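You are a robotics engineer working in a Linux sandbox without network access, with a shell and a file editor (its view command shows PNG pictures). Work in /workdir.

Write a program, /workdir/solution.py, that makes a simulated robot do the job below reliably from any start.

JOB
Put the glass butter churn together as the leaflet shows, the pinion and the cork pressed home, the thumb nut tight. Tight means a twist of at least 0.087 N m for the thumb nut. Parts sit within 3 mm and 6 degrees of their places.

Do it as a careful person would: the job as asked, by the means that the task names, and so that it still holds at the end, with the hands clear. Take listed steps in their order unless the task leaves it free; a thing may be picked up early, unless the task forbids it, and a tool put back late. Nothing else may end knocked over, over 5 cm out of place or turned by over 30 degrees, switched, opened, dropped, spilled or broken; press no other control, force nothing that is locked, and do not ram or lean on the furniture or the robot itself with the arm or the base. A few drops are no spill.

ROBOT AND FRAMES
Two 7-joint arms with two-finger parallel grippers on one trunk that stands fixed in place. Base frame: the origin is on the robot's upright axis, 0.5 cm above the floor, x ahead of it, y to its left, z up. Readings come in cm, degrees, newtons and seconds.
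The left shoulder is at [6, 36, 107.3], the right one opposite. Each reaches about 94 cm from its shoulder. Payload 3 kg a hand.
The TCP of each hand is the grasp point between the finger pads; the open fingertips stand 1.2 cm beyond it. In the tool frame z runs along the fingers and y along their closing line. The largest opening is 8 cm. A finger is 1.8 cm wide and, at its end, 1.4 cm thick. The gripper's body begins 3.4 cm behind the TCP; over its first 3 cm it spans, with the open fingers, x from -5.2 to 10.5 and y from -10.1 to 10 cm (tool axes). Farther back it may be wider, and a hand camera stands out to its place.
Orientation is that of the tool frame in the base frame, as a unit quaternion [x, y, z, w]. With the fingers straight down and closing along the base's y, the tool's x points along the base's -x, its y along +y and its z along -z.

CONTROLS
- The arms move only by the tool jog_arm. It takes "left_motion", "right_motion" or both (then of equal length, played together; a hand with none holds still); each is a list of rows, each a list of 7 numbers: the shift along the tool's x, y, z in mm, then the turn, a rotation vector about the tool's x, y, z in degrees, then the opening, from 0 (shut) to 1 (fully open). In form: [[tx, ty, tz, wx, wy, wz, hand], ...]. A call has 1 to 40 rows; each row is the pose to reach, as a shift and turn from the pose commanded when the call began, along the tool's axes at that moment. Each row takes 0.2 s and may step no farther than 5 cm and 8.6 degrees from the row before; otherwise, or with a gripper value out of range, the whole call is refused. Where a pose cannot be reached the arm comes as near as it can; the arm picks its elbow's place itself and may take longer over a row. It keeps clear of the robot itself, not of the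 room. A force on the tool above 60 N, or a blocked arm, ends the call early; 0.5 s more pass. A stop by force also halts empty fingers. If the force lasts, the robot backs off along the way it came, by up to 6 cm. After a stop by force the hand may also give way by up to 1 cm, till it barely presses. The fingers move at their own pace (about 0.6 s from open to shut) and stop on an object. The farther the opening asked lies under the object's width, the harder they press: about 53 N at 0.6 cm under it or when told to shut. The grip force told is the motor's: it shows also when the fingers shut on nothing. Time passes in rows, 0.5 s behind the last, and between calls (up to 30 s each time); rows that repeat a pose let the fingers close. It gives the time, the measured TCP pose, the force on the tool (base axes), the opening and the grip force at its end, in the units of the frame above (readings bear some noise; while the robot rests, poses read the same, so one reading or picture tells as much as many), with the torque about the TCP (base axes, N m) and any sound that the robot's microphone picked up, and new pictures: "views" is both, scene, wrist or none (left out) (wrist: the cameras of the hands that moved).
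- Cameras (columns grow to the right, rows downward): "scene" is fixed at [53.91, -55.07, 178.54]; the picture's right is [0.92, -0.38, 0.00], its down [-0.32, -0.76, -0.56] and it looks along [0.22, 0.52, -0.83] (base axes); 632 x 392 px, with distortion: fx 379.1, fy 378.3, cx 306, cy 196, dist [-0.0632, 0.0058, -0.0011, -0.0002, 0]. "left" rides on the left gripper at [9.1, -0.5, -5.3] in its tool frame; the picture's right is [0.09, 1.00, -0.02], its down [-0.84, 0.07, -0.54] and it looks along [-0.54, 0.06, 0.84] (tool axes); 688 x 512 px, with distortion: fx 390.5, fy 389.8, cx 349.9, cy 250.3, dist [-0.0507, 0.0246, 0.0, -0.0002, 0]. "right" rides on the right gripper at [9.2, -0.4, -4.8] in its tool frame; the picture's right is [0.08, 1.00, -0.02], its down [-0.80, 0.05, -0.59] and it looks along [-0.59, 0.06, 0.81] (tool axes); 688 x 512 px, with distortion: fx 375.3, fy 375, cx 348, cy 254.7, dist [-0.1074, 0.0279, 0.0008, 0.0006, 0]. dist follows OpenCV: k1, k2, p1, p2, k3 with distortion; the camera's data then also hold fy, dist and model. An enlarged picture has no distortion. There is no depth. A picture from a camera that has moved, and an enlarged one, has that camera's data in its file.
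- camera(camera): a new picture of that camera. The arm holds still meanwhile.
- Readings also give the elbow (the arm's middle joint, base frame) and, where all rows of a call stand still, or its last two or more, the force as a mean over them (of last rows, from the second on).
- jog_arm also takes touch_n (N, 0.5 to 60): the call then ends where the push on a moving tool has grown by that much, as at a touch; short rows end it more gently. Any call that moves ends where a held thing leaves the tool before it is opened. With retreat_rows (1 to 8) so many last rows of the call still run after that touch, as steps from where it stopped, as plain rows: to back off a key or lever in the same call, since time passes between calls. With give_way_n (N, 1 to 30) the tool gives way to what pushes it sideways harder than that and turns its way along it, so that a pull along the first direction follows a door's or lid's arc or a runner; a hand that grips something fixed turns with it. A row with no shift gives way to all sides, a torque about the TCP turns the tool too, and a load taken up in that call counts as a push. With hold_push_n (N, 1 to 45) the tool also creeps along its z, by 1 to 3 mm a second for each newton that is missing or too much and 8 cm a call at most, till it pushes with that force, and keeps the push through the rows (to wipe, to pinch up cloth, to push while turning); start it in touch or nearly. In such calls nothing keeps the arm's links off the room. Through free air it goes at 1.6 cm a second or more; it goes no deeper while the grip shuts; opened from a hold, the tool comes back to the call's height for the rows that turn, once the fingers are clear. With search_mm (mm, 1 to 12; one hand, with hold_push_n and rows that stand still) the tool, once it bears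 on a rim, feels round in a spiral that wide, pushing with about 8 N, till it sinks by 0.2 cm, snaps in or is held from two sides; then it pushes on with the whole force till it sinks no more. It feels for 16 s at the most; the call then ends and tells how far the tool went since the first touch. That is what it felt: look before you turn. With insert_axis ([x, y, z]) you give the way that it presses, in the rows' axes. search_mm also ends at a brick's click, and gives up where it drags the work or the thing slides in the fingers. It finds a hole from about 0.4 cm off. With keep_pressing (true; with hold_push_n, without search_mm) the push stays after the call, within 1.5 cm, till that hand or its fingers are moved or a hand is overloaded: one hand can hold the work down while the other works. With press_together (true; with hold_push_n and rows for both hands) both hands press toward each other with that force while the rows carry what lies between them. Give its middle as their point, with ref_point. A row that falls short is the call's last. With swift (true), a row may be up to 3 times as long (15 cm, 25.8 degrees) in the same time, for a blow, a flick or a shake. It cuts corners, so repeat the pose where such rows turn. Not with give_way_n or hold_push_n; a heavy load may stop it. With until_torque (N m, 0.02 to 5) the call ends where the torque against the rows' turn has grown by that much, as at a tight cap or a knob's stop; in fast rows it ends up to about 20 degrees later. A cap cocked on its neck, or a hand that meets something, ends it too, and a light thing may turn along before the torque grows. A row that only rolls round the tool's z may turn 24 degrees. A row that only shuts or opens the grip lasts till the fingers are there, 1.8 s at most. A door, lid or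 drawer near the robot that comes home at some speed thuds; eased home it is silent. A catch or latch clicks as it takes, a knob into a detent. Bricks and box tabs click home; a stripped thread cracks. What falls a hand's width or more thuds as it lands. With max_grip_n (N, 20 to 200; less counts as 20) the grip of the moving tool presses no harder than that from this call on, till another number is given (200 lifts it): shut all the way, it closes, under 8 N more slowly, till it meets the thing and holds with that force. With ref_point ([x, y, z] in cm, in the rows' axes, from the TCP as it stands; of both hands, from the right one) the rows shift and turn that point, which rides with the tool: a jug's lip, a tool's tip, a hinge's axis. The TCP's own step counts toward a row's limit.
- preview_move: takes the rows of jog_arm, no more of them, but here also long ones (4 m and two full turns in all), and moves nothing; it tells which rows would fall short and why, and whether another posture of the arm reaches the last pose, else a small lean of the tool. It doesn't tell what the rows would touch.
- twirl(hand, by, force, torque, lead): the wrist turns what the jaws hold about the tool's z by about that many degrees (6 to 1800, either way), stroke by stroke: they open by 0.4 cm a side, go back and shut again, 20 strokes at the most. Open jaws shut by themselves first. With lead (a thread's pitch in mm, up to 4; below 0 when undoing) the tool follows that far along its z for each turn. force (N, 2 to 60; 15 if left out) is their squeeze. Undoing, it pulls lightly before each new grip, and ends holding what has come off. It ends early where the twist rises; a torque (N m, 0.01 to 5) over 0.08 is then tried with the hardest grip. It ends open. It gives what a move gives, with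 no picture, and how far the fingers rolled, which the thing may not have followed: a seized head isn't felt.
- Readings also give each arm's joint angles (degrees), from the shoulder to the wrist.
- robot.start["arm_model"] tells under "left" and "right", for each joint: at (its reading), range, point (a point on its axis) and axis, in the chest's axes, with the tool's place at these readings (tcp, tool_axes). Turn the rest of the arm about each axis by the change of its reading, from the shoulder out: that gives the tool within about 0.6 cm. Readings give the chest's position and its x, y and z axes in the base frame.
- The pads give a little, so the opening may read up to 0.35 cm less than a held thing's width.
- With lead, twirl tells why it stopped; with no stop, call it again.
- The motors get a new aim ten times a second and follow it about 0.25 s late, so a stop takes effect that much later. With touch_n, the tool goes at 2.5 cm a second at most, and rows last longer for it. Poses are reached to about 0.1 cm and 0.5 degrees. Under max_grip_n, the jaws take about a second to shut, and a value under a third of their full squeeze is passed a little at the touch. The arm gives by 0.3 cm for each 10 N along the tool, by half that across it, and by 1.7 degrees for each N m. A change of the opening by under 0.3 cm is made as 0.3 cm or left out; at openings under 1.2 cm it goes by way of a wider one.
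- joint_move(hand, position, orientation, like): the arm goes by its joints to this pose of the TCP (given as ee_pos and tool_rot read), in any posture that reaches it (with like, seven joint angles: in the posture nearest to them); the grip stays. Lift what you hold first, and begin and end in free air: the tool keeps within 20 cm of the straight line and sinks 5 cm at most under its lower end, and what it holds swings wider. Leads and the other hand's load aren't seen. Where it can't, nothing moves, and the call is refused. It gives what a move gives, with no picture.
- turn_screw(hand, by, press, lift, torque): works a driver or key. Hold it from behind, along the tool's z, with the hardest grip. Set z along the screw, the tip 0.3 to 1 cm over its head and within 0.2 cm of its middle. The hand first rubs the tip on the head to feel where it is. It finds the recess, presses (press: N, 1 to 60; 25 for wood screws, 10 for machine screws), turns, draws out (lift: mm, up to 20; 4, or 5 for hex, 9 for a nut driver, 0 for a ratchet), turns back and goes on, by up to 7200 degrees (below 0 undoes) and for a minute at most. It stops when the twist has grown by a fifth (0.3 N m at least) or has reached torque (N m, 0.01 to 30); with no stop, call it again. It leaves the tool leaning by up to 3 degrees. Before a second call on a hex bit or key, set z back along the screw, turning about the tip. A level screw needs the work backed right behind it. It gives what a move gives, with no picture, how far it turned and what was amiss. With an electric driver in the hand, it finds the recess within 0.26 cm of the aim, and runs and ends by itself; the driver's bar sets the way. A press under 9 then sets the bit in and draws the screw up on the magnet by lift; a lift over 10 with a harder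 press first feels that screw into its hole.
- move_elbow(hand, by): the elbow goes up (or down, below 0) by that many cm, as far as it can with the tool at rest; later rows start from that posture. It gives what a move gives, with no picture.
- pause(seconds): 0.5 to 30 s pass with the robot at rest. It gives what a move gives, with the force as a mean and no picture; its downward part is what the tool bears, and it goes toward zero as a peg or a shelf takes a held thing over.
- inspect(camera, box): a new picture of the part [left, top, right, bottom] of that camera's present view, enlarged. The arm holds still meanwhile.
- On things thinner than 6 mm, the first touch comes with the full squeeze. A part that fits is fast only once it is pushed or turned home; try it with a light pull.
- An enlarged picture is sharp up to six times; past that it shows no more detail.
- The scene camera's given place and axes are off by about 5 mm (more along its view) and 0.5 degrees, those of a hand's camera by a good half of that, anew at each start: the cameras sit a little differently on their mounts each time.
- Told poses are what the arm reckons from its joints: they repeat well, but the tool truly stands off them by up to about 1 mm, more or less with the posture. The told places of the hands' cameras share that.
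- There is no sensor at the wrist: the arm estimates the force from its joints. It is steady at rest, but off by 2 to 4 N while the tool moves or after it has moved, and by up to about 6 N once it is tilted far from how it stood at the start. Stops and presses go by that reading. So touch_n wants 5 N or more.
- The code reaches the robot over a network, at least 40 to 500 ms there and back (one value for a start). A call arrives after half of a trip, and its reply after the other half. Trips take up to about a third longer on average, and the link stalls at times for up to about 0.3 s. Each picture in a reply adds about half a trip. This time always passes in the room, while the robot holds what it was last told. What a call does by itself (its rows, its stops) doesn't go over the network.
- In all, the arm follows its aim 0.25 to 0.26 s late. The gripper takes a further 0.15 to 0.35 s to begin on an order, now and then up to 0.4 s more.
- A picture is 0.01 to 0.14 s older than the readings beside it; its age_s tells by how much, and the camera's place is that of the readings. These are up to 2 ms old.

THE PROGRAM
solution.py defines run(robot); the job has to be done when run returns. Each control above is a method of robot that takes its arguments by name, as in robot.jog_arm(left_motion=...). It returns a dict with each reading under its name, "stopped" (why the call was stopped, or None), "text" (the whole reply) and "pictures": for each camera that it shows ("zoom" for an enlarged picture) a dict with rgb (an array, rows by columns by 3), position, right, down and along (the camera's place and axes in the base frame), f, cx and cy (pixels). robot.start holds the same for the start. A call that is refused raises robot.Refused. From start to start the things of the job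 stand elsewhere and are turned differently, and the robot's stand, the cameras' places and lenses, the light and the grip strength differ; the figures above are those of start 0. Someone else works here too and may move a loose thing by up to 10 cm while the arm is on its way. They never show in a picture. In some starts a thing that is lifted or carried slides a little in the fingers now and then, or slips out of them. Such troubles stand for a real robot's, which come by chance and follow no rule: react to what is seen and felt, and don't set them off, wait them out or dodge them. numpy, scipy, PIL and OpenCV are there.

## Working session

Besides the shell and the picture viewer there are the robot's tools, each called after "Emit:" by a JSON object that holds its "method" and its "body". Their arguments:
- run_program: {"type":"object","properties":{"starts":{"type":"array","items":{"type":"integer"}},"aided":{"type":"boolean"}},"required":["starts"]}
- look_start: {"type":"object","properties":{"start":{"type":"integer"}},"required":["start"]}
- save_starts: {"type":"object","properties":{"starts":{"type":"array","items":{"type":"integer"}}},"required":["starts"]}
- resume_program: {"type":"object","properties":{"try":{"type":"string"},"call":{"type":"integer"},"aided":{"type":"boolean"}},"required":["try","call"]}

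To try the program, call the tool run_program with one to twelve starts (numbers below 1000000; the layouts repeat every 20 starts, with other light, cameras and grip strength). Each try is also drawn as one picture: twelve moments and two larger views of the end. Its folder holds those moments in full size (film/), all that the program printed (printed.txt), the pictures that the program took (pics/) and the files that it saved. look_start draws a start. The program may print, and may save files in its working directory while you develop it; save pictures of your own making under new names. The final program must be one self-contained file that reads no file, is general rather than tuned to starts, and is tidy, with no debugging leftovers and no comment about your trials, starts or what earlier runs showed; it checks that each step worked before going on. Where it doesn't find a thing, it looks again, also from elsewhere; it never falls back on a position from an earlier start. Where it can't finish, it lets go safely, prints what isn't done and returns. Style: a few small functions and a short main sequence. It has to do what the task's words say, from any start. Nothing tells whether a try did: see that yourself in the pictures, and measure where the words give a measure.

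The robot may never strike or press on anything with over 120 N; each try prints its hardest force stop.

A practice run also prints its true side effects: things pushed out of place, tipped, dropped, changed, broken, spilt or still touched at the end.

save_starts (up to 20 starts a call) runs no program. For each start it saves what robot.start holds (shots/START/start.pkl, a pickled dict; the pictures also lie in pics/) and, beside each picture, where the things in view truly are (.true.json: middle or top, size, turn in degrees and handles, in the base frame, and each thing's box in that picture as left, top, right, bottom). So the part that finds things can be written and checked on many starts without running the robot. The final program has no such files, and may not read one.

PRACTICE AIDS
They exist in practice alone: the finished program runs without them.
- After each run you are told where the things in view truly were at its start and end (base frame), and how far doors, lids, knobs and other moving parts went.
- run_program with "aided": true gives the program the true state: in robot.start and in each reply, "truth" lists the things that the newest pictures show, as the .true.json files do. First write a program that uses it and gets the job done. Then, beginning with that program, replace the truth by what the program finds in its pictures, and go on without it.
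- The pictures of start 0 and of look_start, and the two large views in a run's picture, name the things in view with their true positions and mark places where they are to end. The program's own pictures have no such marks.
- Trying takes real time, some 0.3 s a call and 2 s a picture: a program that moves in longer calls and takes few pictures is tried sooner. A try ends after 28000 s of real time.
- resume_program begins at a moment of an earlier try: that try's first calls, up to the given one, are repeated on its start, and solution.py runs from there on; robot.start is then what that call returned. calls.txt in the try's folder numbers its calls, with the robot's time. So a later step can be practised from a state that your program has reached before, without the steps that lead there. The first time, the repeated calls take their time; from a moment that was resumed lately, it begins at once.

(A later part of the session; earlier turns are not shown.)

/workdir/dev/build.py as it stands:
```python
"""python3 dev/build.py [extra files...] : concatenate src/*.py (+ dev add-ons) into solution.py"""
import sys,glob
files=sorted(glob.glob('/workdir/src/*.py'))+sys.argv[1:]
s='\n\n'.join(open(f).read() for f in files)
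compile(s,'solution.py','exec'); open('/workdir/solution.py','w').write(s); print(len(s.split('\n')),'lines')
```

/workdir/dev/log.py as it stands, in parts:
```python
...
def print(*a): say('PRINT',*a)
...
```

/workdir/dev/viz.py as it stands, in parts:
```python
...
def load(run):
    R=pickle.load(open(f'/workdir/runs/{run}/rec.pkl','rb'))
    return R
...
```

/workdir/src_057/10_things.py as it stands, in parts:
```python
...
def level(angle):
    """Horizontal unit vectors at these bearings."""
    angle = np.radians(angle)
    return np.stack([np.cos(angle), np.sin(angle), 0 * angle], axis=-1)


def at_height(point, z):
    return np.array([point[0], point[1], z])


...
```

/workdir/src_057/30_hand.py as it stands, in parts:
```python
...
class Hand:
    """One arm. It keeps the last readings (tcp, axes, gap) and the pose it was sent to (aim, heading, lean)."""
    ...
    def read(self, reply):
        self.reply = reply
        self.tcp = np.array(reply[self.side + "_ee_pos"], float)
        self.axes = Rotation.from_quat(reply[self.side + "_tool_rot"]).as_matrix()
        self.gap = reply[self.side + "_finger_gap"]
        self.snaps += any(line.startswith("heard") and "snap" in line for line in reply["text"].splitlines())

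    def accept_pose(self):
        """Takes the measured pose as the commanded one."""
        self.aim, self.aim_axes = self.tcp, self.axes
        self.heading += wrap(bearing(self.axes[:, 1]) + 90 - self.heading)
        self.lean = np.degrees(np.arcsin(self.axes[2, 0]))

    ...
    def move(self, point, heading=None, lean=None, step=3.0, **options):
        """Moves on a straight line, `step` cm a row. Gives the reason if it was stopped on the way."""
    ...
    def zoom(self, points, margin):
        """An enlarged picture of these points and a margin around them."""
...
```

Emit:
{"method": "run_program", "body": {"starts": [138,139,140,141,142,143,144,145,146,147,148,149], "aided": false}}

```text
start 138: the program ran to its end; ended at 1046 s after 707 calls; force stops 1, the hardest at 73 N; side effects: none; picture: runs/057_start138/film.png
truly, at the start (base frame, cm): butter churn jar middle [70.9, 13.2, 89.8], turned -119.0 degrees; churn paddle middle [63.6, 42.6, 92.2], turned 121.0 degrees; churn lid middle [63.5, 31.9, 87.3], turned -25.0 degrees; crank wheel middle [69.5, -15.0, 88.5], turned 143.0 degrees; steel washer middle [71.2, -23.2, 85.7], turned -7.0 degrees; cork bung middle [73.3, -6.6, 85.8], turned 155.0 degrees; brass pinion middle [63.4, -8.0, 85.4], turned -75.0 degrees; thumb nut middle [62.1, -21.2, 85.4], turned -131.0 degrees; churn lid board middle [63.4, 34.7, 85.3], turned -86.0 degrees; breakfast bowl middle [83.4, 30.5, 87.2], turned 6.0 degrees; churn gear board middle [67.8, -14.8, 84.6], turned -97.0 degrees
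truly, at the end (base frame, cm): butter churn jar middle [70.1, 15.7, 89.8], turned -136.0 degrees; churn paddle middle [70.2, 15.7, 92.2], turned 76.0 degrees; churn lid middle [70.1, 15.7, 97.7], turned 4.0 degrees; crank wheel middle [74.0, 15.9, 101.0], turned -27.0 degrees; cork bung middle [67.5, 15.6, 96.9], turned 143.0 degrees; brass pinion middle [70.2, 15.7, 98.9], turned -143.0 degrees; churn lid board middle [63.4, 34.7, 85.3], turned -86.0 degrees; lettuce heart middle [79.6, 58.3, 86.0], turned 5.0 degrees; churn gear board middle [67.8, -14.8, 84.6], turned -97.0 degrees; lettuce heart middle [78.8, 66.3, 86.2], turned 5.0 degrees; salad tray middle [79.3, 62.8, 84.4], turned -84.0 degrees; breakfast bowl middle [83.4, 30.5, 87.2], turned 6.0 degrees; linen unit top drawer middle [77.2, 55.5, 71.4], slid to 0.0 (shut 0.0, open 55.9); apple ring middle [85.9, -14.3, 84.0], turned 6.0 degrees
truly, parts that move: kitchen scale tare button slides from 0 (shut) to 2 (open) mm: -0 at the start, -0 to -0 on the way, -0 at the end; linen unit top drawer slides from 0 (shut) to 559 (open) mm: 0 at the start, 0 to 0 on the way, 0 at the end; salad spinner crank turns from 0 (shut) to 360 (open) degrees: -0 at the start, -0 to -0 on the way, -0 at the end; fruit dryer top tray slides from 0 (shut) to 154 (open) mm: 0 at the start, 0 to 0 on the way, 0 at the end; fruit dryer heat dial turns from 0 (shut) to 210 (open) degrees: 0 at the start, 0 to 0 on the way, 0 at the end; larder cupboard drawer slides from 0 (shut) to 559 (open) mm: 0 at the start, 0 to 0 on the way, 0 at the end; fruit dryer bottom tray slides from 0 (shut) to 154 (open) mm: 0 at the start, 0 to 0 on the way, 0 at the end; fruit dryer middle tray slides from 0 (shut) to 154 (open) mm: 0 at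 the start, 0 to 0 on the way, 0 at the end

start 139: the program ran to its end; ended at 727 s after 530 calls; force stops 0; side effects: none; picture: runs/057_start139/film.png
truly, at the start (base frame, cm): butter churn jar middle [70.1, -0.8, 98.4], turned 146.0 degrees; churn paddle middle [75.5, 37.7, 101.0], turned -63.0 degrees; churn lid middle [71.3, 20.2, 95.6], turned 64.0 degrees; crank wheel middle [76.0, -28.1, 97.0], turned 150.0 degrees; steel washer middle [79.3, -37.6, 93.9], turned 0.0 degrees; cork bung middle [79.4, -17.5, 94.0], turned 78.0 degrees; brass pinion middle [69.3, -16.4, 93.6], turned -24.0 degrees; thumb nut middle [68.4, -35.5, 93.6], turned -90.0 degrees; churn gear board middle [74.0, -28.1, 92.7], turned -90.0 degrees
truly, at the end (base frame, cm): butter churn jar middle [69.9, 1.1, 98.4], turned 129.0 degrees; churn paddle middle [69.9, 1.2, 101.0], turned -111.0 degrees; churn lid middle [69.9, 1.3, 107.0], turned -5.0 degrees; crank wheel middle [74.6, 0.9, 110.6], turned 1.0 degrees; cork bung middle [66.7, 1.6, 106.2], turned 61.0 degrees; brass pinion middle [69.9, 1.2, 108.3], turned -29.0 degrees; thumb nut middle [74.4, 0.9, 109.9], turned -134.0 degrees; churn gear board middle [74.0, -28.1, 92.7], turned -90.0 degrees; churn lid board middle [73.7, 28.2, 93.4], turned -99.0 degrees; apple ring middle [91.3, -31.1, 92.0], turned -2.0 degrees; apple ring middle [91.1, -23.4, 92.0], turned -2.0 degrees; lettuce heart middle [95.1, 48.7, 94.4], turned 0.0 degrees
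truly, parts that move: larder cupboard drawer slides from 0 (shut) to 615 (open) mm: 0 at the start, 0 to 0 on the way, 0 at the end; fruit dryer heat dial turns from 0 (shut) to 210 (open) degrees: 0 at the start, 0 to 0 on the way, 0 at the end; fruit dryer bottom tray slides from 0 (shut) to 173 (open) mm: 0 at the start, 0 to 0 on the way, 0 at the end; fruit dryer middle tray slides from 0 (shut) to 173 (open) mm: 0 at the start, 0 to 0 on the way, 0 at the end; fruit dryer top tray slides from 0 (shut) to 173 (open) mm: 0 at the start, 0 to 0 on the way, 0 at the end

start 140: the program ran to its end; ended at 791 s after 549 calls; force stops 0; side effects: none; picture: runs/057_start140/film.png
truly, at the start (base frame, cm): butter churn jar middle [74.2, -1.8, 89.0], turned -174.0 degrees; churn paddle middle [72.4, 32.0, 91.3], turned 119.0 degrees; churn lid middle [69.7, 22.2, 86.6], turned 137.0 degrees; crank wheel middle [72.2, -27.2, 87.8], turned 147.0 degrees; steel washer middle [74.5, -35.5, 85.1], turned -3.0 degrees; cork bung middle [75.5, -18.4, 85.2], turned -125.0 degrees; brass pinion middle [65.5, -16.7, 84.9], turned 60.0 degrees; thumb nut middle [64.6, -35.7, 84.8], turned 95.0 degrees; churn gear board middle [70.5, -27.1, 84.1], turned -93.0 degrees; churn lid board middle [69.3, 26.1, 84.7], turned -86.0 degrees
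truly, at the end (base frame, cm): butter churn jar middle [74.1, -0.4, 89.0], turned 170.0 degrees; churn paddle middle [74.1, -0.4, 91.3], turned 77.0 degrees; churn lid middle [74.1, -0.4, 96.5], turned -2.0 degrees; crank wheel middle [78.0, -0.4, 99.6], turned -4.0 degrees; cork bung middle [71.4, -0.3, 95.8], turned -141.0 degrees; brass pinion middle [74.1, -0.4, 97.6], turned 51.0 degrees; thumb nut middle [78.0, -0.5, 99.0], turned 64.0 degrees; churn gear board middle [70.5, -27.1, 84.1], turned -93.0 degrees; churn lid board middle [69.3, 26.1, 84.7], turned -86.0 degrees; lettuce heart middle [87.2, 51.3, 86.0], turned 1.0 degrees; lettuce heart middle [87.5, 43.6, 85.8], turned 3.0 degrees; salad tray middle [87.5, 48.3, 83.9], turned -88.0 degrees; apple ring middle [88.6, -28.9, 83.5], turned 1.0 degrees; apple ring middle [87.9, -21.9, 83.5], turned 1.0 degrees; apple ring middle [87.3, -15.0, 83.5], turned 1.0 degrees
truly, parts that move: linen unit top drawer slides from 0 (shut) to 558 (open) mm: 0 at the start, 0 to 0 on the way, 0 at the end; linen unit second drawer slides from 0 (shut) to 558 (open) mm: 0 at the start, 0 to 0 on the way, 0 at the end; salad spinner crank turns from 0 (shut) to 360 (open) degrees: -0 at the start, -0 to -0 on the way, -0 at the end; fruit dryer heat dial turns from 0 (shut) to 210 (open) degrees: 0 at the start, 0 to 0 on the way, 0 at the end; larder cupboard drawer slides from 0 (shut) to 558 (open) mm: 0 at the start, 0 to 0 on the way, 0 at the end; fruit dryer top tray slides from 0 (shut) to 165 (open) mm: 0 at the start, 0 to 0 on the way, 0 at the end; fruit dryer bottom tray slides from 0 (shut) to 165 (open) mm: 0 at the start, 0 to 0 on the way, 0 at the end; fruit dryer middle tray slides from 0 (shut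) to 165 (open) mm: 0 at the start, 0 to 0 on the way, 0 at the end

start 141: the program ran to its end; ended at 991 s after 564 calls; force stops 0; side effects: none; picture: runs/057_start141/film.png
truly, at the start (base frame, cm): butter churn jar middle [72.4, -10.7, 103.5], turned 59.0 degrees; churn paddle middle [74.7, 30.7, 106.3], turned 137.0 degrees; churn lid middle [69.2, 15.9, 100.6], turned 177.0 degrees; crank wheel middle [70.7, -38.3, 102.1], turned 142.0 degrees; steel washer middle [72.6, -47.9, 98.8], turned -8.0 degrees; cork bung middle [75.2, -28.7, 98.9], turned 153.0 degrees; brass pinion middle [65.3, -30.1, 98.5], turned -171.0 degrees; thumb nut middle [63.2, -48.0, 98.4], turned -80.0 degrees; churn gear board middle [68.7, -38.1, 97.5], turned -98.0 degrees; churn lid board middle [70.4, 23.6, 98.3], turned -93.0 degrees
truly, at the end (base frame, cm): butter churn jar middle [71.8, -8.4, 103.5], turned 39.0 degrees; churn paddle middle [71.9, -8.4, 106.3], turned 88.0 degrees; churn lid middle [71.9, -8.4, 112.6], turned -9.0 degrees; crank wheel middle [76.3, -9.1, 116.3], turned -5.0 degrees; cork bung middle [68.9, -7.9, 111.7], turned 141.0 degrees; brass pinion middle [71.9, -8.4, 113.9], turned -176.0 degrees; thumb nut middle [76.2, -9.1, 115.6], turned -50.0 degrees; churn gear board middle [68.7, -38.1, 97.5], turned -98.0 degrees; churn lid board middle [70.4, 23.6, 98.3], turned -93.0 degrees; apple ring middle [88.4, -33.9, 96.8], turned -4.0 degrees; apple ring middle [88.3, -42.0, 96.8], turned -4.0 degrees; apple ring middle [88.2, -24.3, 96.8], turned -27.0 degrees; lettuce heart middle [96.2, 50.4, 99.7], turned -5.0 degrees; lettuce heart middle [95.7, 41.8, 99.4], turned -3.0 degrees
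truly, parts that move: linen unit top drawer slides from 0 (shut) to 647 (open) mm: 0 at the start, 0 to 0 on the way, 0 at the end; larder cupboard drawer slides from 0 (shut) to 647 (open) mm: 0 at the start, 0 to 0 on the way, 0 at the end; fruit dryer heat dial turns from 0 (shut) to 210 (open) degrees: 0 at the start, 0 to 0 on the way, 0 at the end; fruit dryer top tray slides from 0 (shut) to 176 (open) mm: 0 at the start, 0 to 0 on the way, 0 at the end; fruit dryer bottom tray slides from 0 (shut) to 176 (open) mm: 0 at the start, 0 to 0 on the way, 0 at the end; fruit dryer middle tray slides from 0 (shut) to 176 (open) mm: 0 at the start, 0 to 0 on the way, 0 at the end

start 142: the program ran to its end; ended at 815 s after 559 calls; force stops 0; side effects: none; picture: runs/057_start142/film.png
truly, at the start (base frame, cm): butter churn jar middle [70.9, -4.1, 103.2], turned 153.0 degrees; churn paddle middle [77.5, 30.5, 106.1], turned -87.0 degrees; churn lid middle [71.7, 17.0, 100.2], turned -3.0 degrees; crank wheel middle [72.1, -28.7, 101.7], turned 153.0 degrees; steel washer middle [76.2, -38.7, 98.2], turned 3.0 degrees; cork bung middle [75.0, -17.2, 98.4], turned -167.0 degrees; brass pinion middle [63.4, -16.2, 97.9], turned 35.0 degrees; thumb nut middle [66.1, -36.0, 97.9], turned 50.0 degrees; churn gear board middle [69.9, -28.9, 96.9], turned -87.0 degrees; churn lid board middle [72.6, 24.6, 97.7], turned -102.0 degrees
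truly, at the end (base frame, cm): butter churn jar middle [71.1, -1.0, 103.2], turned 128.0 degrees; churn paddle middle [71.1, -1.0, 106.1], turned -137.0 degrees; churn lid middle [71.2, -1.0, 112.8], turned -22.0 degrees; crank wheel middle [75.8, -2.9, 116.7], turned -18.0 degrees; cork bung middle [68.1, 0.3, 111.8], turned 149.0 degrees; brass pinion middle [71.1, -1.1, 114.2], turned 24.0 degrees; thumb nut middle [75.7, -2.9, 115.9], turned 158.0 degrees; churn gear board middle [69.9, -28.9, 96.9], turned -87.0 degrees; churn lid board middle [72.6, 24.6, 97.7], turned -102.0 degrees; apple ring middle [88.4, -35.1, 96.2], turned -4.0 degrees; apple ring middle [88.4, -27.0, 96.1], turned 176.0 degrees; apple ring middle [88.3, -19.0, 96.1], turned -4.0 degrees
truly, parts that move: kitchen scale tare button slides from 0 (shut) to 2 (open) mm: -0 at the start, -0 to -0 on the way, -0 at the end; larder cupboard drawer slides from 0 (shut) to 644 (open) mm: 0 at the start, 0 to 0 on the way, 0 at the end; fruit dryer heat dial turns from 0 (shut) to 210 (open) degrees: 0 at the start, 0 to 0 on the way, 0 at the end; fruit dryer top tray slides from 0 (shut) to 191 (open) mm: 0 at the start, 0 to 0 on the way, 0 at the end; fruit dryer middle tray slides from 0 (shut) to 191 (open) mm: 0 at the start, 0 to 0 on the way, 0 at the end; fruit dryer bottom tray slides from 0 (shut) to 191 (open) mm: 0 at the start, 0 to 0 on the way, 0 at the end

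start 143: the program ran to its end; ended at 826 s after 568 calls; force stops 0; side effects: none; picture: runs/057_start143/film.png
truly, at the start (base frame, cm): butter churn jar middle [75.6, 15.9, 89.8], turned -29.0 degrees; churn paddle middle [83.0, 39.8, 92.4], turned -91.0 degrees; churn lid middle [75.5, 28.1, 87.2], turned 144.0 degrees; crank wheel middle [78.5, -13.4, 88.5], turned 164.0 degrees; steel washer middle [83.0, -20.4, 85.5], turned 14.0 degrees; cork bung middle [79.0, -4.4, 85.6], turned 14.0 degrees; brass pinion middle [72.5, -7.6, 85.2], turned 72.0 degrees; thumb nut middle [72.1, -21.7, 85.2], turned 152.0 degrees; churn gear board middle [76.9, -13.9, 84.3], turned -76.0 degrees
truly, at the end (base frame, cm): butter churn jar middle [76.1, 18.7, 89.8], turned -39.0 degrees; churn paddle middle [76.1, 18.7, 92.4], turned -112.0 degrees; churn lid middle [76.2, 18.7, 98.3], turned -38.0 degrees; crank wheel middle [79.1, 16.4, 101.7], turned -35.0 degrees; cork bung middle [74.1, 20.3, 97.5], turned -21.0 degrees; brass pinion middle [76.1, 18.7, 99.5], turned 59.0 degrees; thumb nut middle [79.1, 16.4, 101.0], turned 13.0 degrees; churn lid board middle [79.5, 35.0, 85.0], turned -109.0 degrees; churn gear board middle [76.9, -13.9, 84.3], turned -76.0 degrees
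truly, parts that move: kitchen scale tare button slides from 0 (shut) to 2 (open) mm: -0 at the start, -0 to -0 on the way, -0 at the end; linen unit top drawer slides from 0 (shut) to 560 (open) mm: 0 at the start, 0 to 0 on the way, 0 at the end; larder cupboard drawer slides from 0 (shut) to 560 (open) mm: 0 at the start, 0 to 0 on the way, 0 at the end; salad spinner crank turns from 0 (shut) to 360 (open) degrees: -0 at the start, -0 to -0 on the way, -0 at the end; fruit dryer heat dial turns from 0 (shut) to 210 (open) degrees: 0 at the start, 0 to 0 on the way, 0 at the end; fruit dryer bottom tray slides from 0 (shut) to 168 (open) mm: 0 at the start, 0 to 0 on the way, 0 at the end; fruit dryer top tray slides from 0 (shut) to 168 (open) mm: 0 at the start, 0 to 0 on the way, 0 at the end; fruit dryer middle tray slides from 0 (shut) to 168 (open) mm: 0 at the start, 0 to 0 on the way, 0 at the end
Setback (lid): the lid has slid down in the fingers.
Setback (lid): the left hand did not arrive: stopped in row 1 (left hand): the held thing left the tool; the commanded pose is now the measured one.

start 144: the program ran to its end; ended at 744 s after 558 calls; force stops 0; side effects: none; picture: runs/057_start144/film.png
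truly, at the start (base frame, cm): butter churn jar middle [73.7, 1.4, 91.0], turned -18.0 degrees; churn paddle middle [72.2, 28.6, 93.7], turned 87.0 degrees; churn lid middle [68.4, 17.0, 88.4], turned -150.0 degrees; crank wheel middle [73.2, -22.8, 89.7], turned 145.0 degrees; steel washer middle [75.3, -31.2, 86.7], turned -5.0 degrees; cork bung middle [76.7, -14.0, 86.8], turned 43.0 degrees; brass pinion middle [66.3, -12.2, 86.4], turned 133.0 degrees; thumb nut middle [67.5, -28.6, 86.4], turned -39.0 degrees; churn gear board middle [71.4, -22.7, 85.5], turned -95.0 degrees; churn lid board middle [70.5, 24.6, 86.2], turned -93.0 degrees
truly, at the end (base frame, cm): butter churn jar middle [74.0, 2.9, 91.0], turned -29.0 degrees; churn paddle middle [74.0, 2.9, 93.7], turned 55.0 degrees; churn lid middle [74.0, 3.0, 99.5], turned -34.0 degrees; crank wheel middle [77.5, 0.8, 103.0], turned -23.0 degrees; cork bung middle [71.8, 4.5, 98.7], turned 9.0 degrees; brass pinion middle [74.0, 3.0, 100.7], turned 140.0 degrees; thumb nut middle [77.3, 0.8, 102.3], turned 128.0 degrees; churn gear board middle [71.4, -22.7, 85.5], turned -95.0 degrees; churn lid board middle [70.5, 24.6, 86.2], turned -93.0 degrees; lettuce heart middle [90.8, 47.6, 86.9], turned 0.0 degrees; lettuce heart middle [90.7, 55.1, 87.1], turned 0.0 degrees; salad tray middle [90.8, 52.0, 85.3], turned -90.0 degrees; apple ring middle [90.0, -26.0, 84.9], turned 0.0 degrees; apple ring middle [89.5, -19.0, 84.9], turned 0.0 degrees
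truly, parts that move: kitchen scale tare button slides from 0 (shut) to 2 (open) mm: -0 at the start, -0 to -0 on the way, -0 at the end; linen unit top drawer slides from 0 (shut) to 564 (open) mm: 0 at the start, 0 to 0 on the way, 0 at the end; larder cupboard drawer slides from 0 (shut) to 564 (open) mm: 0 at the start, 0 to 0 on the way, 0 at the end; fruit dryer top tray slides from 0 (shut) to 161 (open) mm: 0 at the start, 0 to 0 on the way, 0 at the end; fruit dryer heat dial turns from 0 (shut) to 210 (open) degrees: 0 at the start, 0 to 0 on the way, 0 at the end; fruit dryer middle tray slides from 0 (shut) to 161 (open) mm: 0 at the start, 0 to 0 on the way, 0 at the end; fruit dryer bottom tray slides from 0 (shut) to 161 (open) mm: 0 at the start, 0 to 0 on the way, 0 at the end
Setback (lid): the lid is not in the fingers.

start 145: the program ran to its end; ended at 769 s after 565 calls; force stops 0; side effects: none; picture: runs/057_start145/film.png
truly, at the start (base frame, cm): butter churn jar middle [70.0, 9.9, 103.2], turned -34.0 degrees; churn paddle middle [69.8, 50.2, 106.1], turned -3.0 degrees; churn lid middle [65.9, 32.9, 100.3], turned -1.0 degrees; crank wheel middle [69.6, -19.1, 101.8], turned 153.0 degrees; steel washer middle [73.6, -29.0, 98.5], turned 3.0 degrees; cork bung middle [72.4, -7.8, 98.6], turned -25.0 degrees; brass pinion middle [60.7, -9.3, 98.2], turned -42.0 degrees; thumb nut middle [64.7, -28.2, 98.1], turned 134.0 degrees; churn lid board middle [67.5, 40.0, 98.0], turned -93.0 degrees; churn gear board middle [67.4, -19.3, 97.2], turned -87.0 degrees
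truly, at the end (base frame, cm): butter churn jar middle [70.4, 12.9, 103.2], turned -43.0 degrees; churn paddle middle [70.5, 12.9, 106.1], turned -46.0 degrees; churn lid middle [70.5, 13.0, 112.5], turned -40.0 degrees; crank wheel middle [74.3, 9.9, 116.3], turned -28.0 degrees; cork bung middle [67.9, 15.2, 111.6], turned -69.0 degrees; brass pinion middle [70.5, 12.9, 113.8], turned -41.0 degrees; thumb nut middle [74.2, 9.9, 115.5], turned -172.0 degrees; churn lid board middle [67.5, 40.0, 98.0], turned -93.0 degrees; churn gear board middle [67.4, -19.3, 97.2], turned -87.0 degrees; lettuce heart middle [86.4, 63.0, 98.9], turned 4.0 degrees; breakfast bowl middle [89.2, 31.4, 99.7], turned 3.0 degrees; salad tray middle [86.3, 68.5, 97.0], turned -87.0 degrees; lettuce heart middle [85.9, 72.3, 99.2], turned 2.0 degrees; apple ring middle [89.7, -19.8, 96.5], turned 3.0 degrees
truly, parts that move: linen unit top drawer slides from 0 (shut) to 639 (open) mm: 0 at the start, 0 to 0 on the way, 0 at the end; salad spinner crank turns from 0 (shut) to 360 (open) degrees: -0 at the start, -0 to -0 on the way, -0 at the end; larder cupboard drawer slides from 0 (shut) to 639 (open) mm: 0 at the start, 0 to 0 on the way, 0 at the end; fruit dryer heat dial turns from 0 (shut) to 210 (open) degrees: 0 at the start, 0 to 0 on the way, 0 at the end; fruit dryer middle tray slides from 0 (shut) to 193 (open) mm: 0 at the start, 0 to 0 on the way, 0 at the end; fruit dryer bottom tray slides from 0 (shut) to 193 (open) mm: 0 at the start, 0 to 0 on the way, 0 at the end; fruit dryer top tray slides from 0 (shut) to 193 (open) mm: 0 at the start, 0 to 0 on the way, 0 at the end

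start 146: the program ran to its end; ended at 1066 s after 652 calls; force stops 0; side effects: none; picture: runs/057_start146/film.png
truly, at the start (base frame, cm): butter churn jar middle [74.3, 11.4, 93.2], turned -127.0 degrees; churn paddle middle [72.3, 38.0, 95.5], turned -106.0 degrees; churn lid middle [67.7, 27.0, 90.8], turned 50.0 degrees; crank wheel middle [73.4, -14.7, 92.0], turned 165.0 degrees; steel washer middle [78.4, -22.0, 89.3], turned 15.0 degrees; cork bung middle [73.8, -5.0, 89.4], turned 15.0 degrees; brass pinion middle [65.6, -7.0, 89.0], turned 74.0 degrees; thumb nut middle [67.6, -24.3, 89.0], turned -151.0 degrees; churn lid board middle [68.8, 31.1, 88.9], turned -90.0 degrees; churn gear board middle [71.7, -15.2, 88.2], turned -75.0 degrees; breakfast bowl middle [88.8, 26.0, 91.0], turned 2.0 degrees
truly, at the end (base frame, cm): butter churn jar middle [74.5, 13.3, 93.2], turned -133.0 degrees; churn paddle middle [74.5, 13.3, 95.5], turned -133.0 degrees; churn lid middle [74.6, 13.4, 100.8], turned -23.0 degrees; crank wheel middle [78.4, 11.8, 104.0], turned -14.0 degrees; cork bung middle [72.0, 14.5, 100.1], turned -27.0 degrees; brass pinion middle [74.6, 13.3, 101.9], turned 78.0 degrees; thumb nut middle [78.3, 11.8, 103.3], turned 149.0 degrees; churn lid board middle [68.8, 31.1, 88.9], turned -90.0 degrees; churn gear board middle [71.7, -15.2, 88.2], turned -75.0 degrees; lettuce heart middle [86.9, 55.2, 89.9], turned 3.0 degrees; lettuce heart middle [86.6, 62.5, 90.2], turned 1.0 degrees; salad tray middle [86.9, 59.7, 88.1], turned -88.0 degrees; apple ring middle [88.3, -20.2, 87.6], turned 2.0 degrees; breakfast bowl middle [88.8, 26.0, 91.0], turned 2.0 degrees
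truly, parts that move: linen unit top drawer slides from 0 (shut) to 578 (open) mm: 0 at the start, 0 to 0 on the way, 0 at the end; kitchen scale tare button slides from 0 (shut) to 2 (open) mm: -0 at the start, -0 to -0 on the way, -0 at the end; salad spinner crank turns from 0 (shut) to 360 (open) degrees: -0 at the start, -0 to -0 on the way, -0 at the end; fruit dryer heat dial turns from 0 (shut) to 210 (open) degrees: 0 at the start, 0 to 0 on the way, 0 at the end; larder cupboard drawer slides from 0 (shut) to 578 (open) mm: 0 at the start, 0 to 0 on the way, 0 at the end; fruit dryer top tray slides from 0 (shut) to 165 (open) mm: 0 at the start, 0 to 0 on the way, 0 at the end; fruit dryer middle tray slides from 0 (shut) to 165 (open) mm: 0 at the start, 0 to 0 on the way, 0 at the end; fruit dryer bottom tray slides from 0 (shut) to 165 (open) mm: 0 at the start, 0 to 0 on the way, 0 at the end

start 147: the program ran to its end; ended at 781 s after 608 calls; force stops 0; side effects: none; picture: runs/057_start147/film.png
truly, at the start (base frame, cm): butter churn jar middle [72.3, 1.1, 93.3], turned 23.0 degrees; churn paddle middle [71.8, 36.4, 96.0], turned -74.0 degrees; churn lid middle [66.7, 23.2, 90.7], turned 20.0 degrees; crank wheel middle [69.5, -22.4, 92.0], turned 150.0 degrees; steel washer middle [72.5, -30.9, 88.9], turned 0.0 degrees; cork bung middle [72.4, -13.1, 89.1], turned 36.0 degrees; brass pinion middle [61.8, -13.0, 88.7], turned 116.0 degrees; thumb nut middle [62.5, -32.5, 88.6], turned -176.0 degrees; churn lid board middle [69.4, 29.5, 88.5], turned -94.0 degrees; churn gear board middle [67.7, -22.5, 87.8], turned -90.0 degrees; breakfast bowl middle [89.5, 19.3, 90.2], turned -3.0 degrees
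truly, at the end (base frame, cm): butter churn jar middle [72.3, 2.6, 93.3], turned 8.0 degrees; churn paddle middle [72.3, 2.6, 96.0], turned -119.0 degrees; churn lid middle [72.3, 2.7, 101.9], turned -27.0 degrees; crank wheel middle [76.1, 0.8, 105.4], turned -23.0 degrees; cork bung middle [69.8, 4.0, 101.0], turned -10.0 degrees; brass pinion middle [72.3, 2.6, 103.1], turned 107.0 degrees; thumb nut middle [75.9, 0.9, 104.7], turned -163.0 degrees; churn gear board middle [67.7, -22.6, 87.8], turned -90.0 degrees; churn lid board middle [69.4, 29.4, 88.5], turned -94.0 degrees; apple ring middle [85.2, -26.4, 87.1], turned -3.0 degrees; lettuce heart middle [90.0, 48.2, 89.2], turned -3.0 degrees; lettuce heart middle [90.3, 55.9, 89.4], turned -3.0 degrees; apple ring middle [85.1, -19.2, 87.1], turned -3.0 degrees; salad tray middle [90.3, 52.7, 87.5], turned -93.0 degrees; apple ring middle [85.0, -12.0, 87.1], turned -3.0 degrees
truly, parts that move: linen unit top drawer slides from 0 (shut) to 573 (open) mm: 0 at the start, 0 to 0 on the way, 0 at the end; salad spinner crank turns from 0 (shut) to 360 (open) degrees: -0 at the start, -0 to -0 on the way, -0 at the end; fruit dryer top tray slides from 0 (shut) to 169 (open) mm: 0 at the start, 0 to 0 on the way, 0 at the end; fruit dryer heat dial turns from 0 (shut) to 210 (open) degrees: 0 at the start, 0 to 0 on the way, 0 at the end; larder cupboard drawer slides from 0 (shut) to 573 (open) mm: 0 at the start, 0 to 0 on the way, 0 at the end; fruit dryer middle tray slides from 0 (shut) to 169 (open) mm: 0 at the start, 0 to 0 on the way, 0 at the end; fruit dryer bottom tray slides from 0 (shut) to 169 (open) mm: 0 at the start, 0 to 0 on the way, 0 at the end

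start 148: the program ran to its end; ended at 969 s after 641 calls; force stops 0; side effects: none; picture: runs/057_start148/film.png
truly, at the start (base frame, cm): butter churn jar middle [75.7, -1.8, 97.9], turned 17.0 degrees; churn paddle middle [69.6, 40.9, 100.4], turned -165.0 degrees; churn lid middle [65.0, 23.1, 95.3], turned -114.0 degrees; crank wheel middle [71.6, -24.2, 96.7], turned 146.0 degrees; steel washer middle [74.3, -34.3, 93.7], turned -4.0 degrees; cork bung middle [75.8, -13.6, 93.8], turned 146.0 degrees; brass pinion middle [65.1, -16.4, 93.4], turned 22.0 degrees; thumb nut middle [64.6, -30.5, 93.4], turned 25.0 degrees
truly, at the end (base frame, cm): butter churn jar middle [75.2, -0.1, 97.9], turned 4.0 degrees; churn paddle middle [75.2, -0.1, 100.4], turned 152.0 degrees; churn lid middle [75.2, 0.1, 106.1], turned 3.0 degrees; crank wheel middle [80.0, 0.3, 109.5], turned 8.0 degrees; cork bung middle [71.9, -0.1, 105.3], turned 111.0 degrees; brass pinion middle [75.2, 0.0, 107.3], turned 24.0 degrees; thumb nut middle [79.9, 0.3, 108.8], turned -82.0 degrees; churn gear board middle [69.5, -24.1, 92.6], turned -94.0 degrees; churn lid board middle [68.6, 30.8, 93.3], turned -93.0 degrees; apple ring middle [87.1, -28.4, 91.9], turned 177.0 degrees; lettuce heart middle [92.0, 51.9, 94.4], turned -2.0 degrees; apple ring middle [87.0, -20.7, 92.0], turned -3.0 degrees; lettuce heart middle [92.2, 59.5, 94.6], turned -3.0 degrees; salad tray middle [92.3, 56.5, 92.5], turned -93.0 degrees
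truly, parts that move: linen unit top drawer slides from 0 (shut) to 615 (open) mm: 0 at the start, 0 to 0 on the way, 0 at the end; fruit dryer heat dial turns from 0 (shut) to 210 (open) degrees: 0 at the start, 0 to 0 on the way, 0 at the end; fruit dryer top tray slides from 0 (shut) to 171 (open) mm: 0 at the start, 0 to 0 on the way, 0 at the end; larder cupboard drawer slides from 0 (shut) to 615 (open) mm: 0 at the start, 0 to 0 on the way, 0 at the end; fruit dryer bottom tray slides from 0 (shut) to 171 (open) mm: 0 at the start, 0 to 0 on the way, 0 at the end; fruit dryer middle tray slides from 0 (shut) to 171 (open) mm: -0 at the start, -0 to -0 on the way, -0 at the end

start 149: the program ran to its end; ended at 878 s after 517 calls; force stops 0; side effects: none; picture: runs/057_start149/film.png
truly, at the start (base frame, cm): butter churn jar middle [68.0, 8.9, 90.4], turned 125.0 degrees; churn paddle middle [69.1, 41.1, 93.0], turned -65.0 degrees; churn lid middle [68.0, 27.9, 87.7], turned -139.0 degrees; crank wheel middle [74.0, -14.1, 89.1], turned 153.0 degrees; steel washer middle [77.2, -21.8, 86.0], turned 3.0 degrees; cork bung middle [76.2, -5.3, 86.2], turned 3.0 degrees; brass pinion middle [68.5, -5.7, 85.8], turned -40.0 degrees; thumb nut middle [67.8, -24.5, 85.7], turned 16.0 degrees; churn gear board middle [72.4, -14.3, 84.9], turned -87.0 degrees; apple ring middle [88.0, -12.4, 84.2], turned -177.0 degrees; apple ring middle [88.8, -19.4, 84.2], turned -177.0 degrees; apple ring middle [87.3, -5.4, 84.2], turned -177.0 degrees; churn lid board middle [68.0, 34.5, 85.6], turned -85.0 degrees
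truly, at the end (base frame, cm): butter churn jar middle [70.0, 12.5, 90.4], turned 104.0 degrees; churn paddle middle [70.0, 12.5, 93.0], turned -116.0 degrees; churn lid middle [69.9, 12.4, 98.8], turned -64.0 degrees; crank wheel middle [71.7, 9.0, 102.2], turned -47.0 degrees; cork bung middle [68.8, 14.7, 98.0], turned -56.0 degrees; brass pinion middle [70.0, 12.4, 100.0], turned -46.0 degrees; thumb nut middle [71.6, 9.0, 101.5], turned -50.0 degrees; churn lid board middle [68.0, 34.5, 85.6], turned -85.0 degrees; churn gear board middle [72.4, -14.3, 84.9], turned -87.0 degrees; lettuce heart middle [86.3, 54.0, 86.4], turned 3.0 degrees; lettuce heart middle [85.9, 61.8, 86.6], turned 2.0 degrees; salad tray middle [86.3, 58.6, 84.7], turned -87.0 degrees; apple ring middle [88.8, -19.4, 84.2], turned -177.0 degrees; breakfast bowl middle [88.7, 25.8, 87.2], turned 3.0 degrees
truly, parts that move: kitchen scale tare button slides from 0 (shut) to 2 (open) mm: -0 at the start, -0 to -0 on the way, -0 at the end; salad spinner crank turns from 0 (shut) to 360 (open) degrees: -0 at the start, -0 to -0 on the way, -0 at the end; fruit dryer heat dial turns from 0 (shut) to 210 (open) degrees: 0 at the start, 0 to 0 on the way, 0 at the end; larder cupboard drawer slides from 0 (shut) to 565 (open) mm: 0 at the start, 0 to 0 on the way, 0 at the end; fruit dryer top tray slides from 0 (shut) to 162 (open) mm: 0 at the start, 0 to 0 on the way, 0 at the end; fruit dryer middle tray slides from 0 (shut) to 162 (open) mm: 0 at the start, 0 to 0 on the way, 0 at the end; fruit dryer bottom tray slides from 0 (shut) to 162 (open) mm: 0 at the start, 0 to 0 on the way, 0 at the end
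```

```bash
cd /workdir
python3 - <<'E'
import glob
from PIL import Image, ImageDraw
ims=[]
for s in range(138,150):
    f=sorted(glob.glob(f'runs/057_start{s}/pics/*zoom.png'))
    # the last looks at the churn, taken on the way to the cork's hole
    m=Image.open(f[-7]).convert('RGB').resize((390,290)); ImageDraw.Draw(m).text((4,4),f'{s} {f[-7][-12:]}',fill='yellow'); ims.append(m)
W=Image.new('RGB',(390*4,290*3))
for i,m in enumerate(ims): W.paste(m,(390*(i%4),290*(i//4)))
W.save('/tmp/a.png')
E
grep -v -E "jog_arm$|inspect$|camera$" runs/057_start138/calls.txt | head -20
```

```text
7 9.3 s joint_move
12 18.1 s joint_move
101 136.4 s joint_move
261 365.9 s joint_move
671 994.9 s joint_move
707 1045.7 s joint_move
```

View /tmp/a.png

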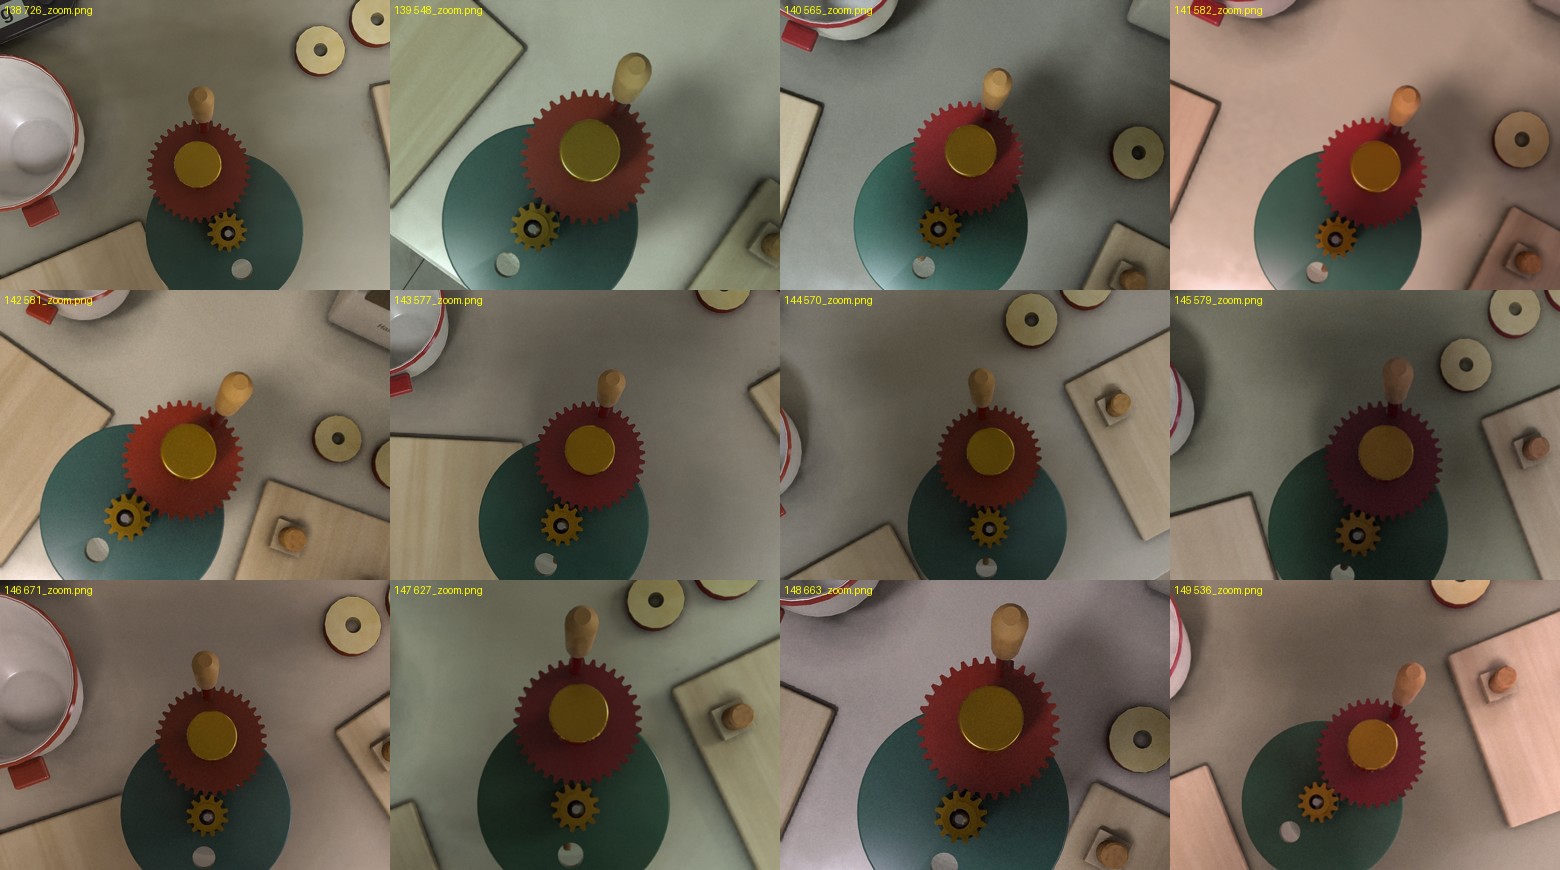

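View /workdir/runs/057_start138/film.png

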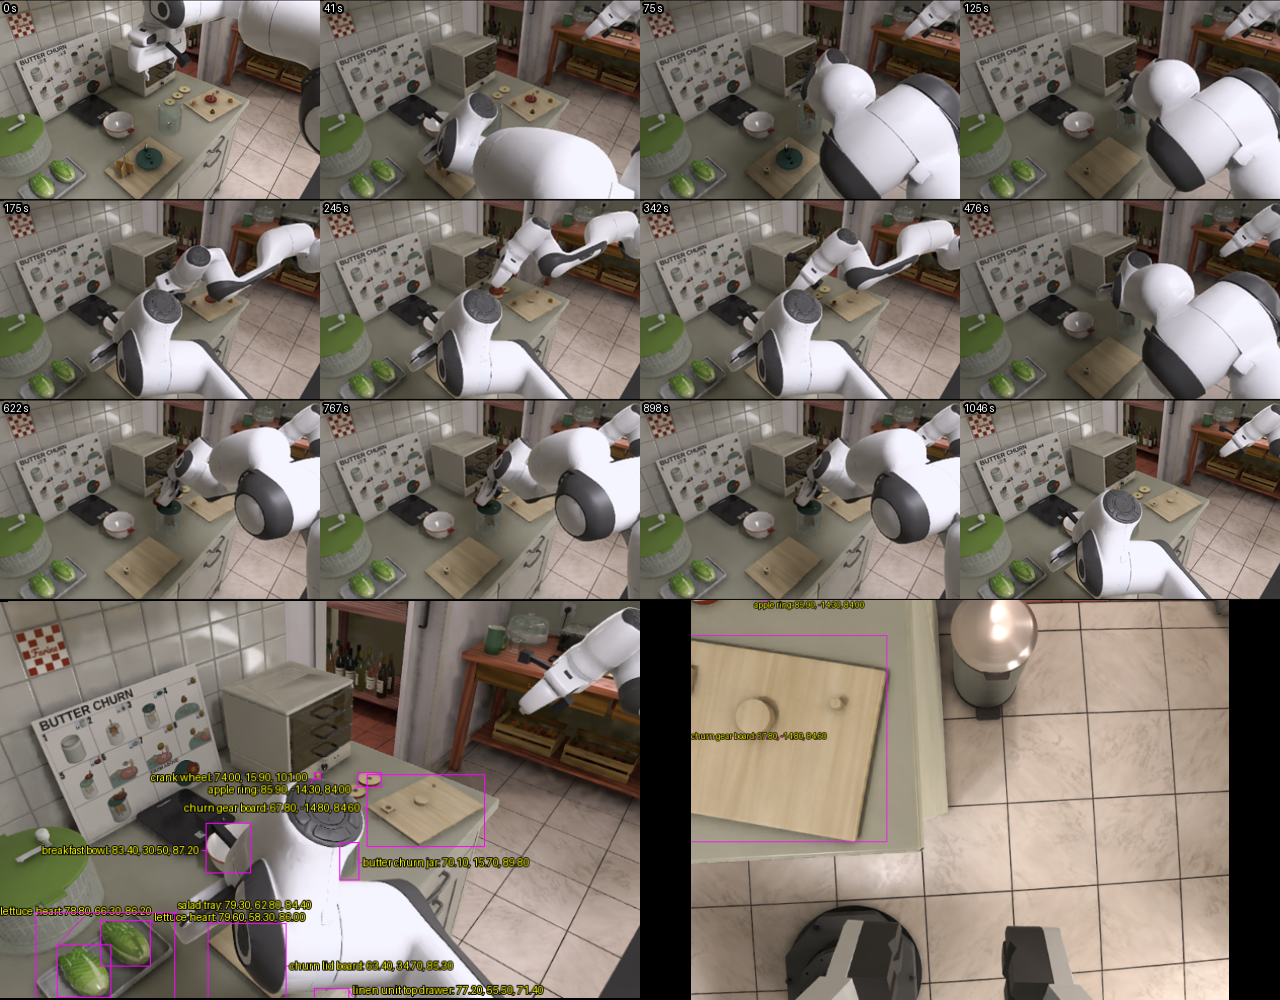

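```bash
cd /workdir && python3 - <<'E'
import glob,json,numpy as np
from PIL import Image, ImageDraw
ims=[]
for s in range(138,150):
    f=sorted(glob.glob(f'runs/057_start{s}/pics/*zoom.png'))
    F=[json.load(open(p[:-4]+'.json'))['f'] for p in f]
    big=[i for i,x in enumerate(F[:-8]) if x>1000]
    # last strongly enlarged looks before the screwing: stud (with washer), held nut, placed nut
    i=big[-1]; row=f[max(i-2,0):i+1]
    for p in row:
        m=Image.open(p).convert('RGB').resize((172,128)); ImageDraw.Draw(m).text((2,2),f'{s} {p[-12:-9]}',fill='yellow'); ims.append(m)
W=Image.new('RGB',(172*9,128*4))
for i,m in enumerate(ims): W.paste(m,(172*(i%9),128*(i//9)))
W.save('/tmp/a.png')
E
cat > /tmp/end.py <<'E'
def run(robot):
    hand = Hand.__new__(Hand); hand.robot, hand.side, hand.snaps, hand.outward = robot, "right", 0, -1
    hand.shoulder = np.add(robot.start["chest position"], [6, -36, 0]); hand.read(robot.start); hand.heading = 0; hand.opening = 8
    hand.accept_pose(); hand.hold = None
    T = {}
    def look():
        for t in robot.camera(camera="right")["truth"]: T[t["name"]] = t
    z = hand.tcp[2]
    hand.move(np.array([45, -20, z]), 20, 50); hand.move(np.array([50, -5, z]), 20, 50); look()
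    w = np.array(T["crank wheel"]["centre"]); hand.move(at_height(w - level(60) * 11, z), 60, 50); look()
    hand.move(at_height(w - level(60) * 11, w[2] - 4), 60, 100); look()
    for n, t in T.items():
        if n.split()[-1] in "jar paddle lid wheel washer bung pinion nut": print(n, t["centre"], t["foot_top_z"], t["tilt"])
E
python3 dev/build.py /tmp/end.py
```

```text
1431 lines
```

View /tmp/a.png

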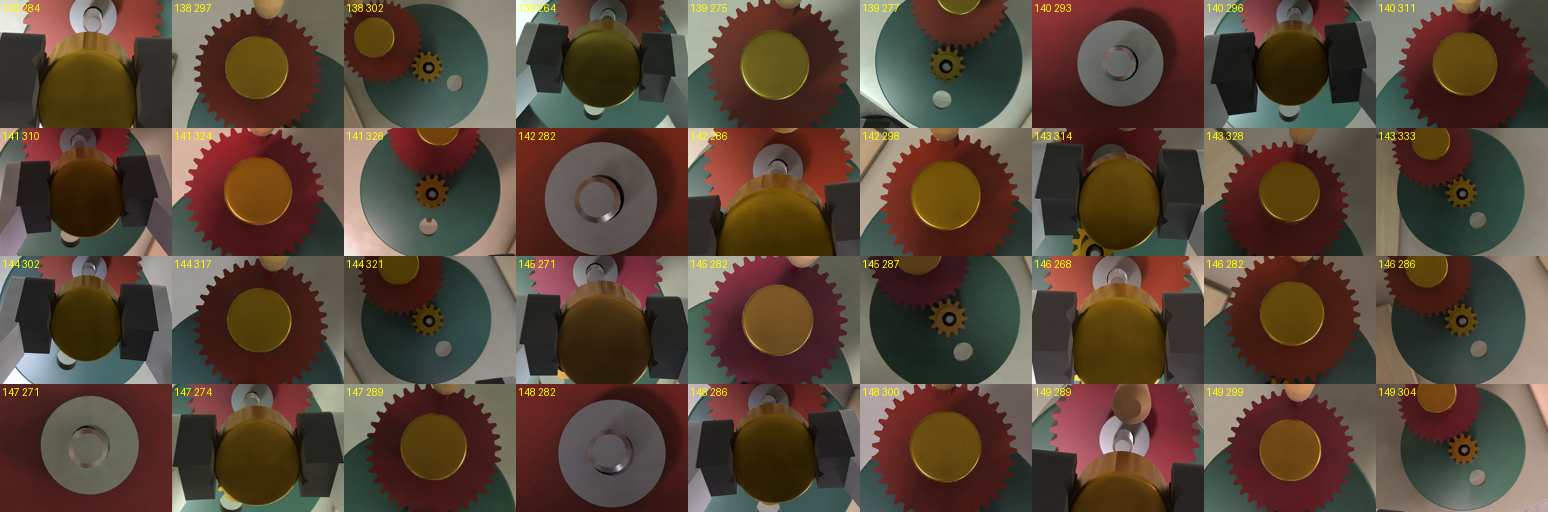

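Emit:
{"method": "resume_program", "body": {"try": "057_start138", "call": 707, "aided": true}}

```text
start 138: the program ran to its end; ended at 1057 s after 7 calls; force stops 1, the hardest at 73 N; side effects: none; picture: runs/058_start138/film.png
truly, at the start (base frame, cm): butter churn jar middle [70.9, 13.2, 89.8], turned -119.0 degrees; churn paddle middle [63.6, 42.6, 92.2], turned 121.0 degrees; churn lid middle [63.5, 31.9, 87.3], turned -25.0 degrees; crank wheel middle [69.5, -15.0, 88.5], turned 143.0 degrees; steel washer middle [71.2, -23.2, 85.7], turned -7.0 degrees; cork bung middle [73.3, -6.6, 85.8], turned 155.0 degrees; brass pinion middle [63.4, -8.0, 85.4], turned -75.0 degrees; thumb nut middle [62.1, -21.2, 85.4], turned -131.0 degrees; churn lid board middle [63.4, 34.7, 85.3], turned -86.0 degrees; breakfast bowl middle [83.4, 30.5, 87.2], turned 6.0 degrees; churn gear board middle [67.8, -14.8, 84.6], turned -97.0 degrees
truly, at the end (base frame, cm): butter churn jar middle [70.1, 15.7, 89.8], turned -136.0 degrees; churn paddle middle [70.2, 15.7, 92.2], turned 76.0 degrees; churn lid middle [70.1, 15.7, 97.7], turned 4.0 degrees; crank wheel middle [74.0, 15.9, 101.0], turned -27.0 degrees; steel washer middle [73.9, 15.9, 99.3], turned -40.0 degrees; cork bung middle [67.5, 15.6, 96.9], turned 143.0 degrees; brass pinion middle [70.2, 15.7, 98.9], turned -143.0 degrees; thumb nut middle [73.9, 16.0, 100.3], turned -168.0 degrees; apple ring middle [83.6, -0.4, 84.0], turned -174.0 degrees; churn gear board middle [67.8, -14.8, 84.6], turned -97.0 degrees; apple ring middle [84.8, -7.3, 84.0], turned 6.0 degrees; churn lid board middle [63.4, 34.7, 85.3], turned -86.0 degrees; breakfast bowl middle [83.4, 30.5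, 87.2], turned 6.0 degrees; apple ring middle [85.9, -14.3, 84.0], turned 6.0 degrees; larder cupboard drawer middle [82.7, 0.3, 71.4], slid to 0.0 (shut 0.0, open 55.9); fruit dryer heat dial middle [95.4, -6.8, 87.0], turned to 0.0 degrees (shut 0.0, open 210.0)
truly, parts that move: kitchen scale tare button slides from 0 (shut) to 2 (open) mm: -0 at the start, -0 to -0 on the way, -0 at the end; linen unit top drawer slides from 0 (shut) to 559 (open) mm: 0 at the start, 0 to 0 on the way, 0 at the end; salad spinner crank turns from 0 (shut) to 360 (open) degrees: -0 at the start, -0 to -0 on the way, -0 at the end; fruit dryer top tray slides from 0 (shut) to 154 (open) mm: 0 at the start, 0 to 0 on the way, 0 at the end; fruit dryer heat dial turns from 0 (shut) to 210 (open) degrees: 0 at the start, 0 to 0 on the way, 0 at the end; larder cupboard drawer slides from 0 (shut) to 559 (open) mm: 0 at the start, 0 to 0 on the way, 0 at the end; fruit dryer bottom tray slides from 0 (shut) to 154 (open) mm: 0 at the start, 0 to 0 on the way, 0 at the end; fruit dryer middle tray slides from 0 (shut) to 154 (open) mm: 0 at the start, 0 to 0 on the way, 0 at the end
butter churn jar [70.1, 15.7, 89.8] [83.7, 95.9] 0
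churn paddle [70.2, 15.7, 92.2] [84.6, 99.8] 0
churn lid [70.1, 15.7, 97.7] [95.0, 100.4] 0
crank wheel [74.0, 15.9, 101.0] [98.0, 104.0] 0
steel washer [73.9, 15.9, 99.3] [99.2, 99.5] 0
cork bung [67.5, 15.6, 96.9] [95.9, 98.0] 0
brass pinion [70.2, 15.7, 98.9] [98.0, 99.7] 0
thumb nut [73.9, 16.0, 100.3] [99.5, 101.1] 0
```

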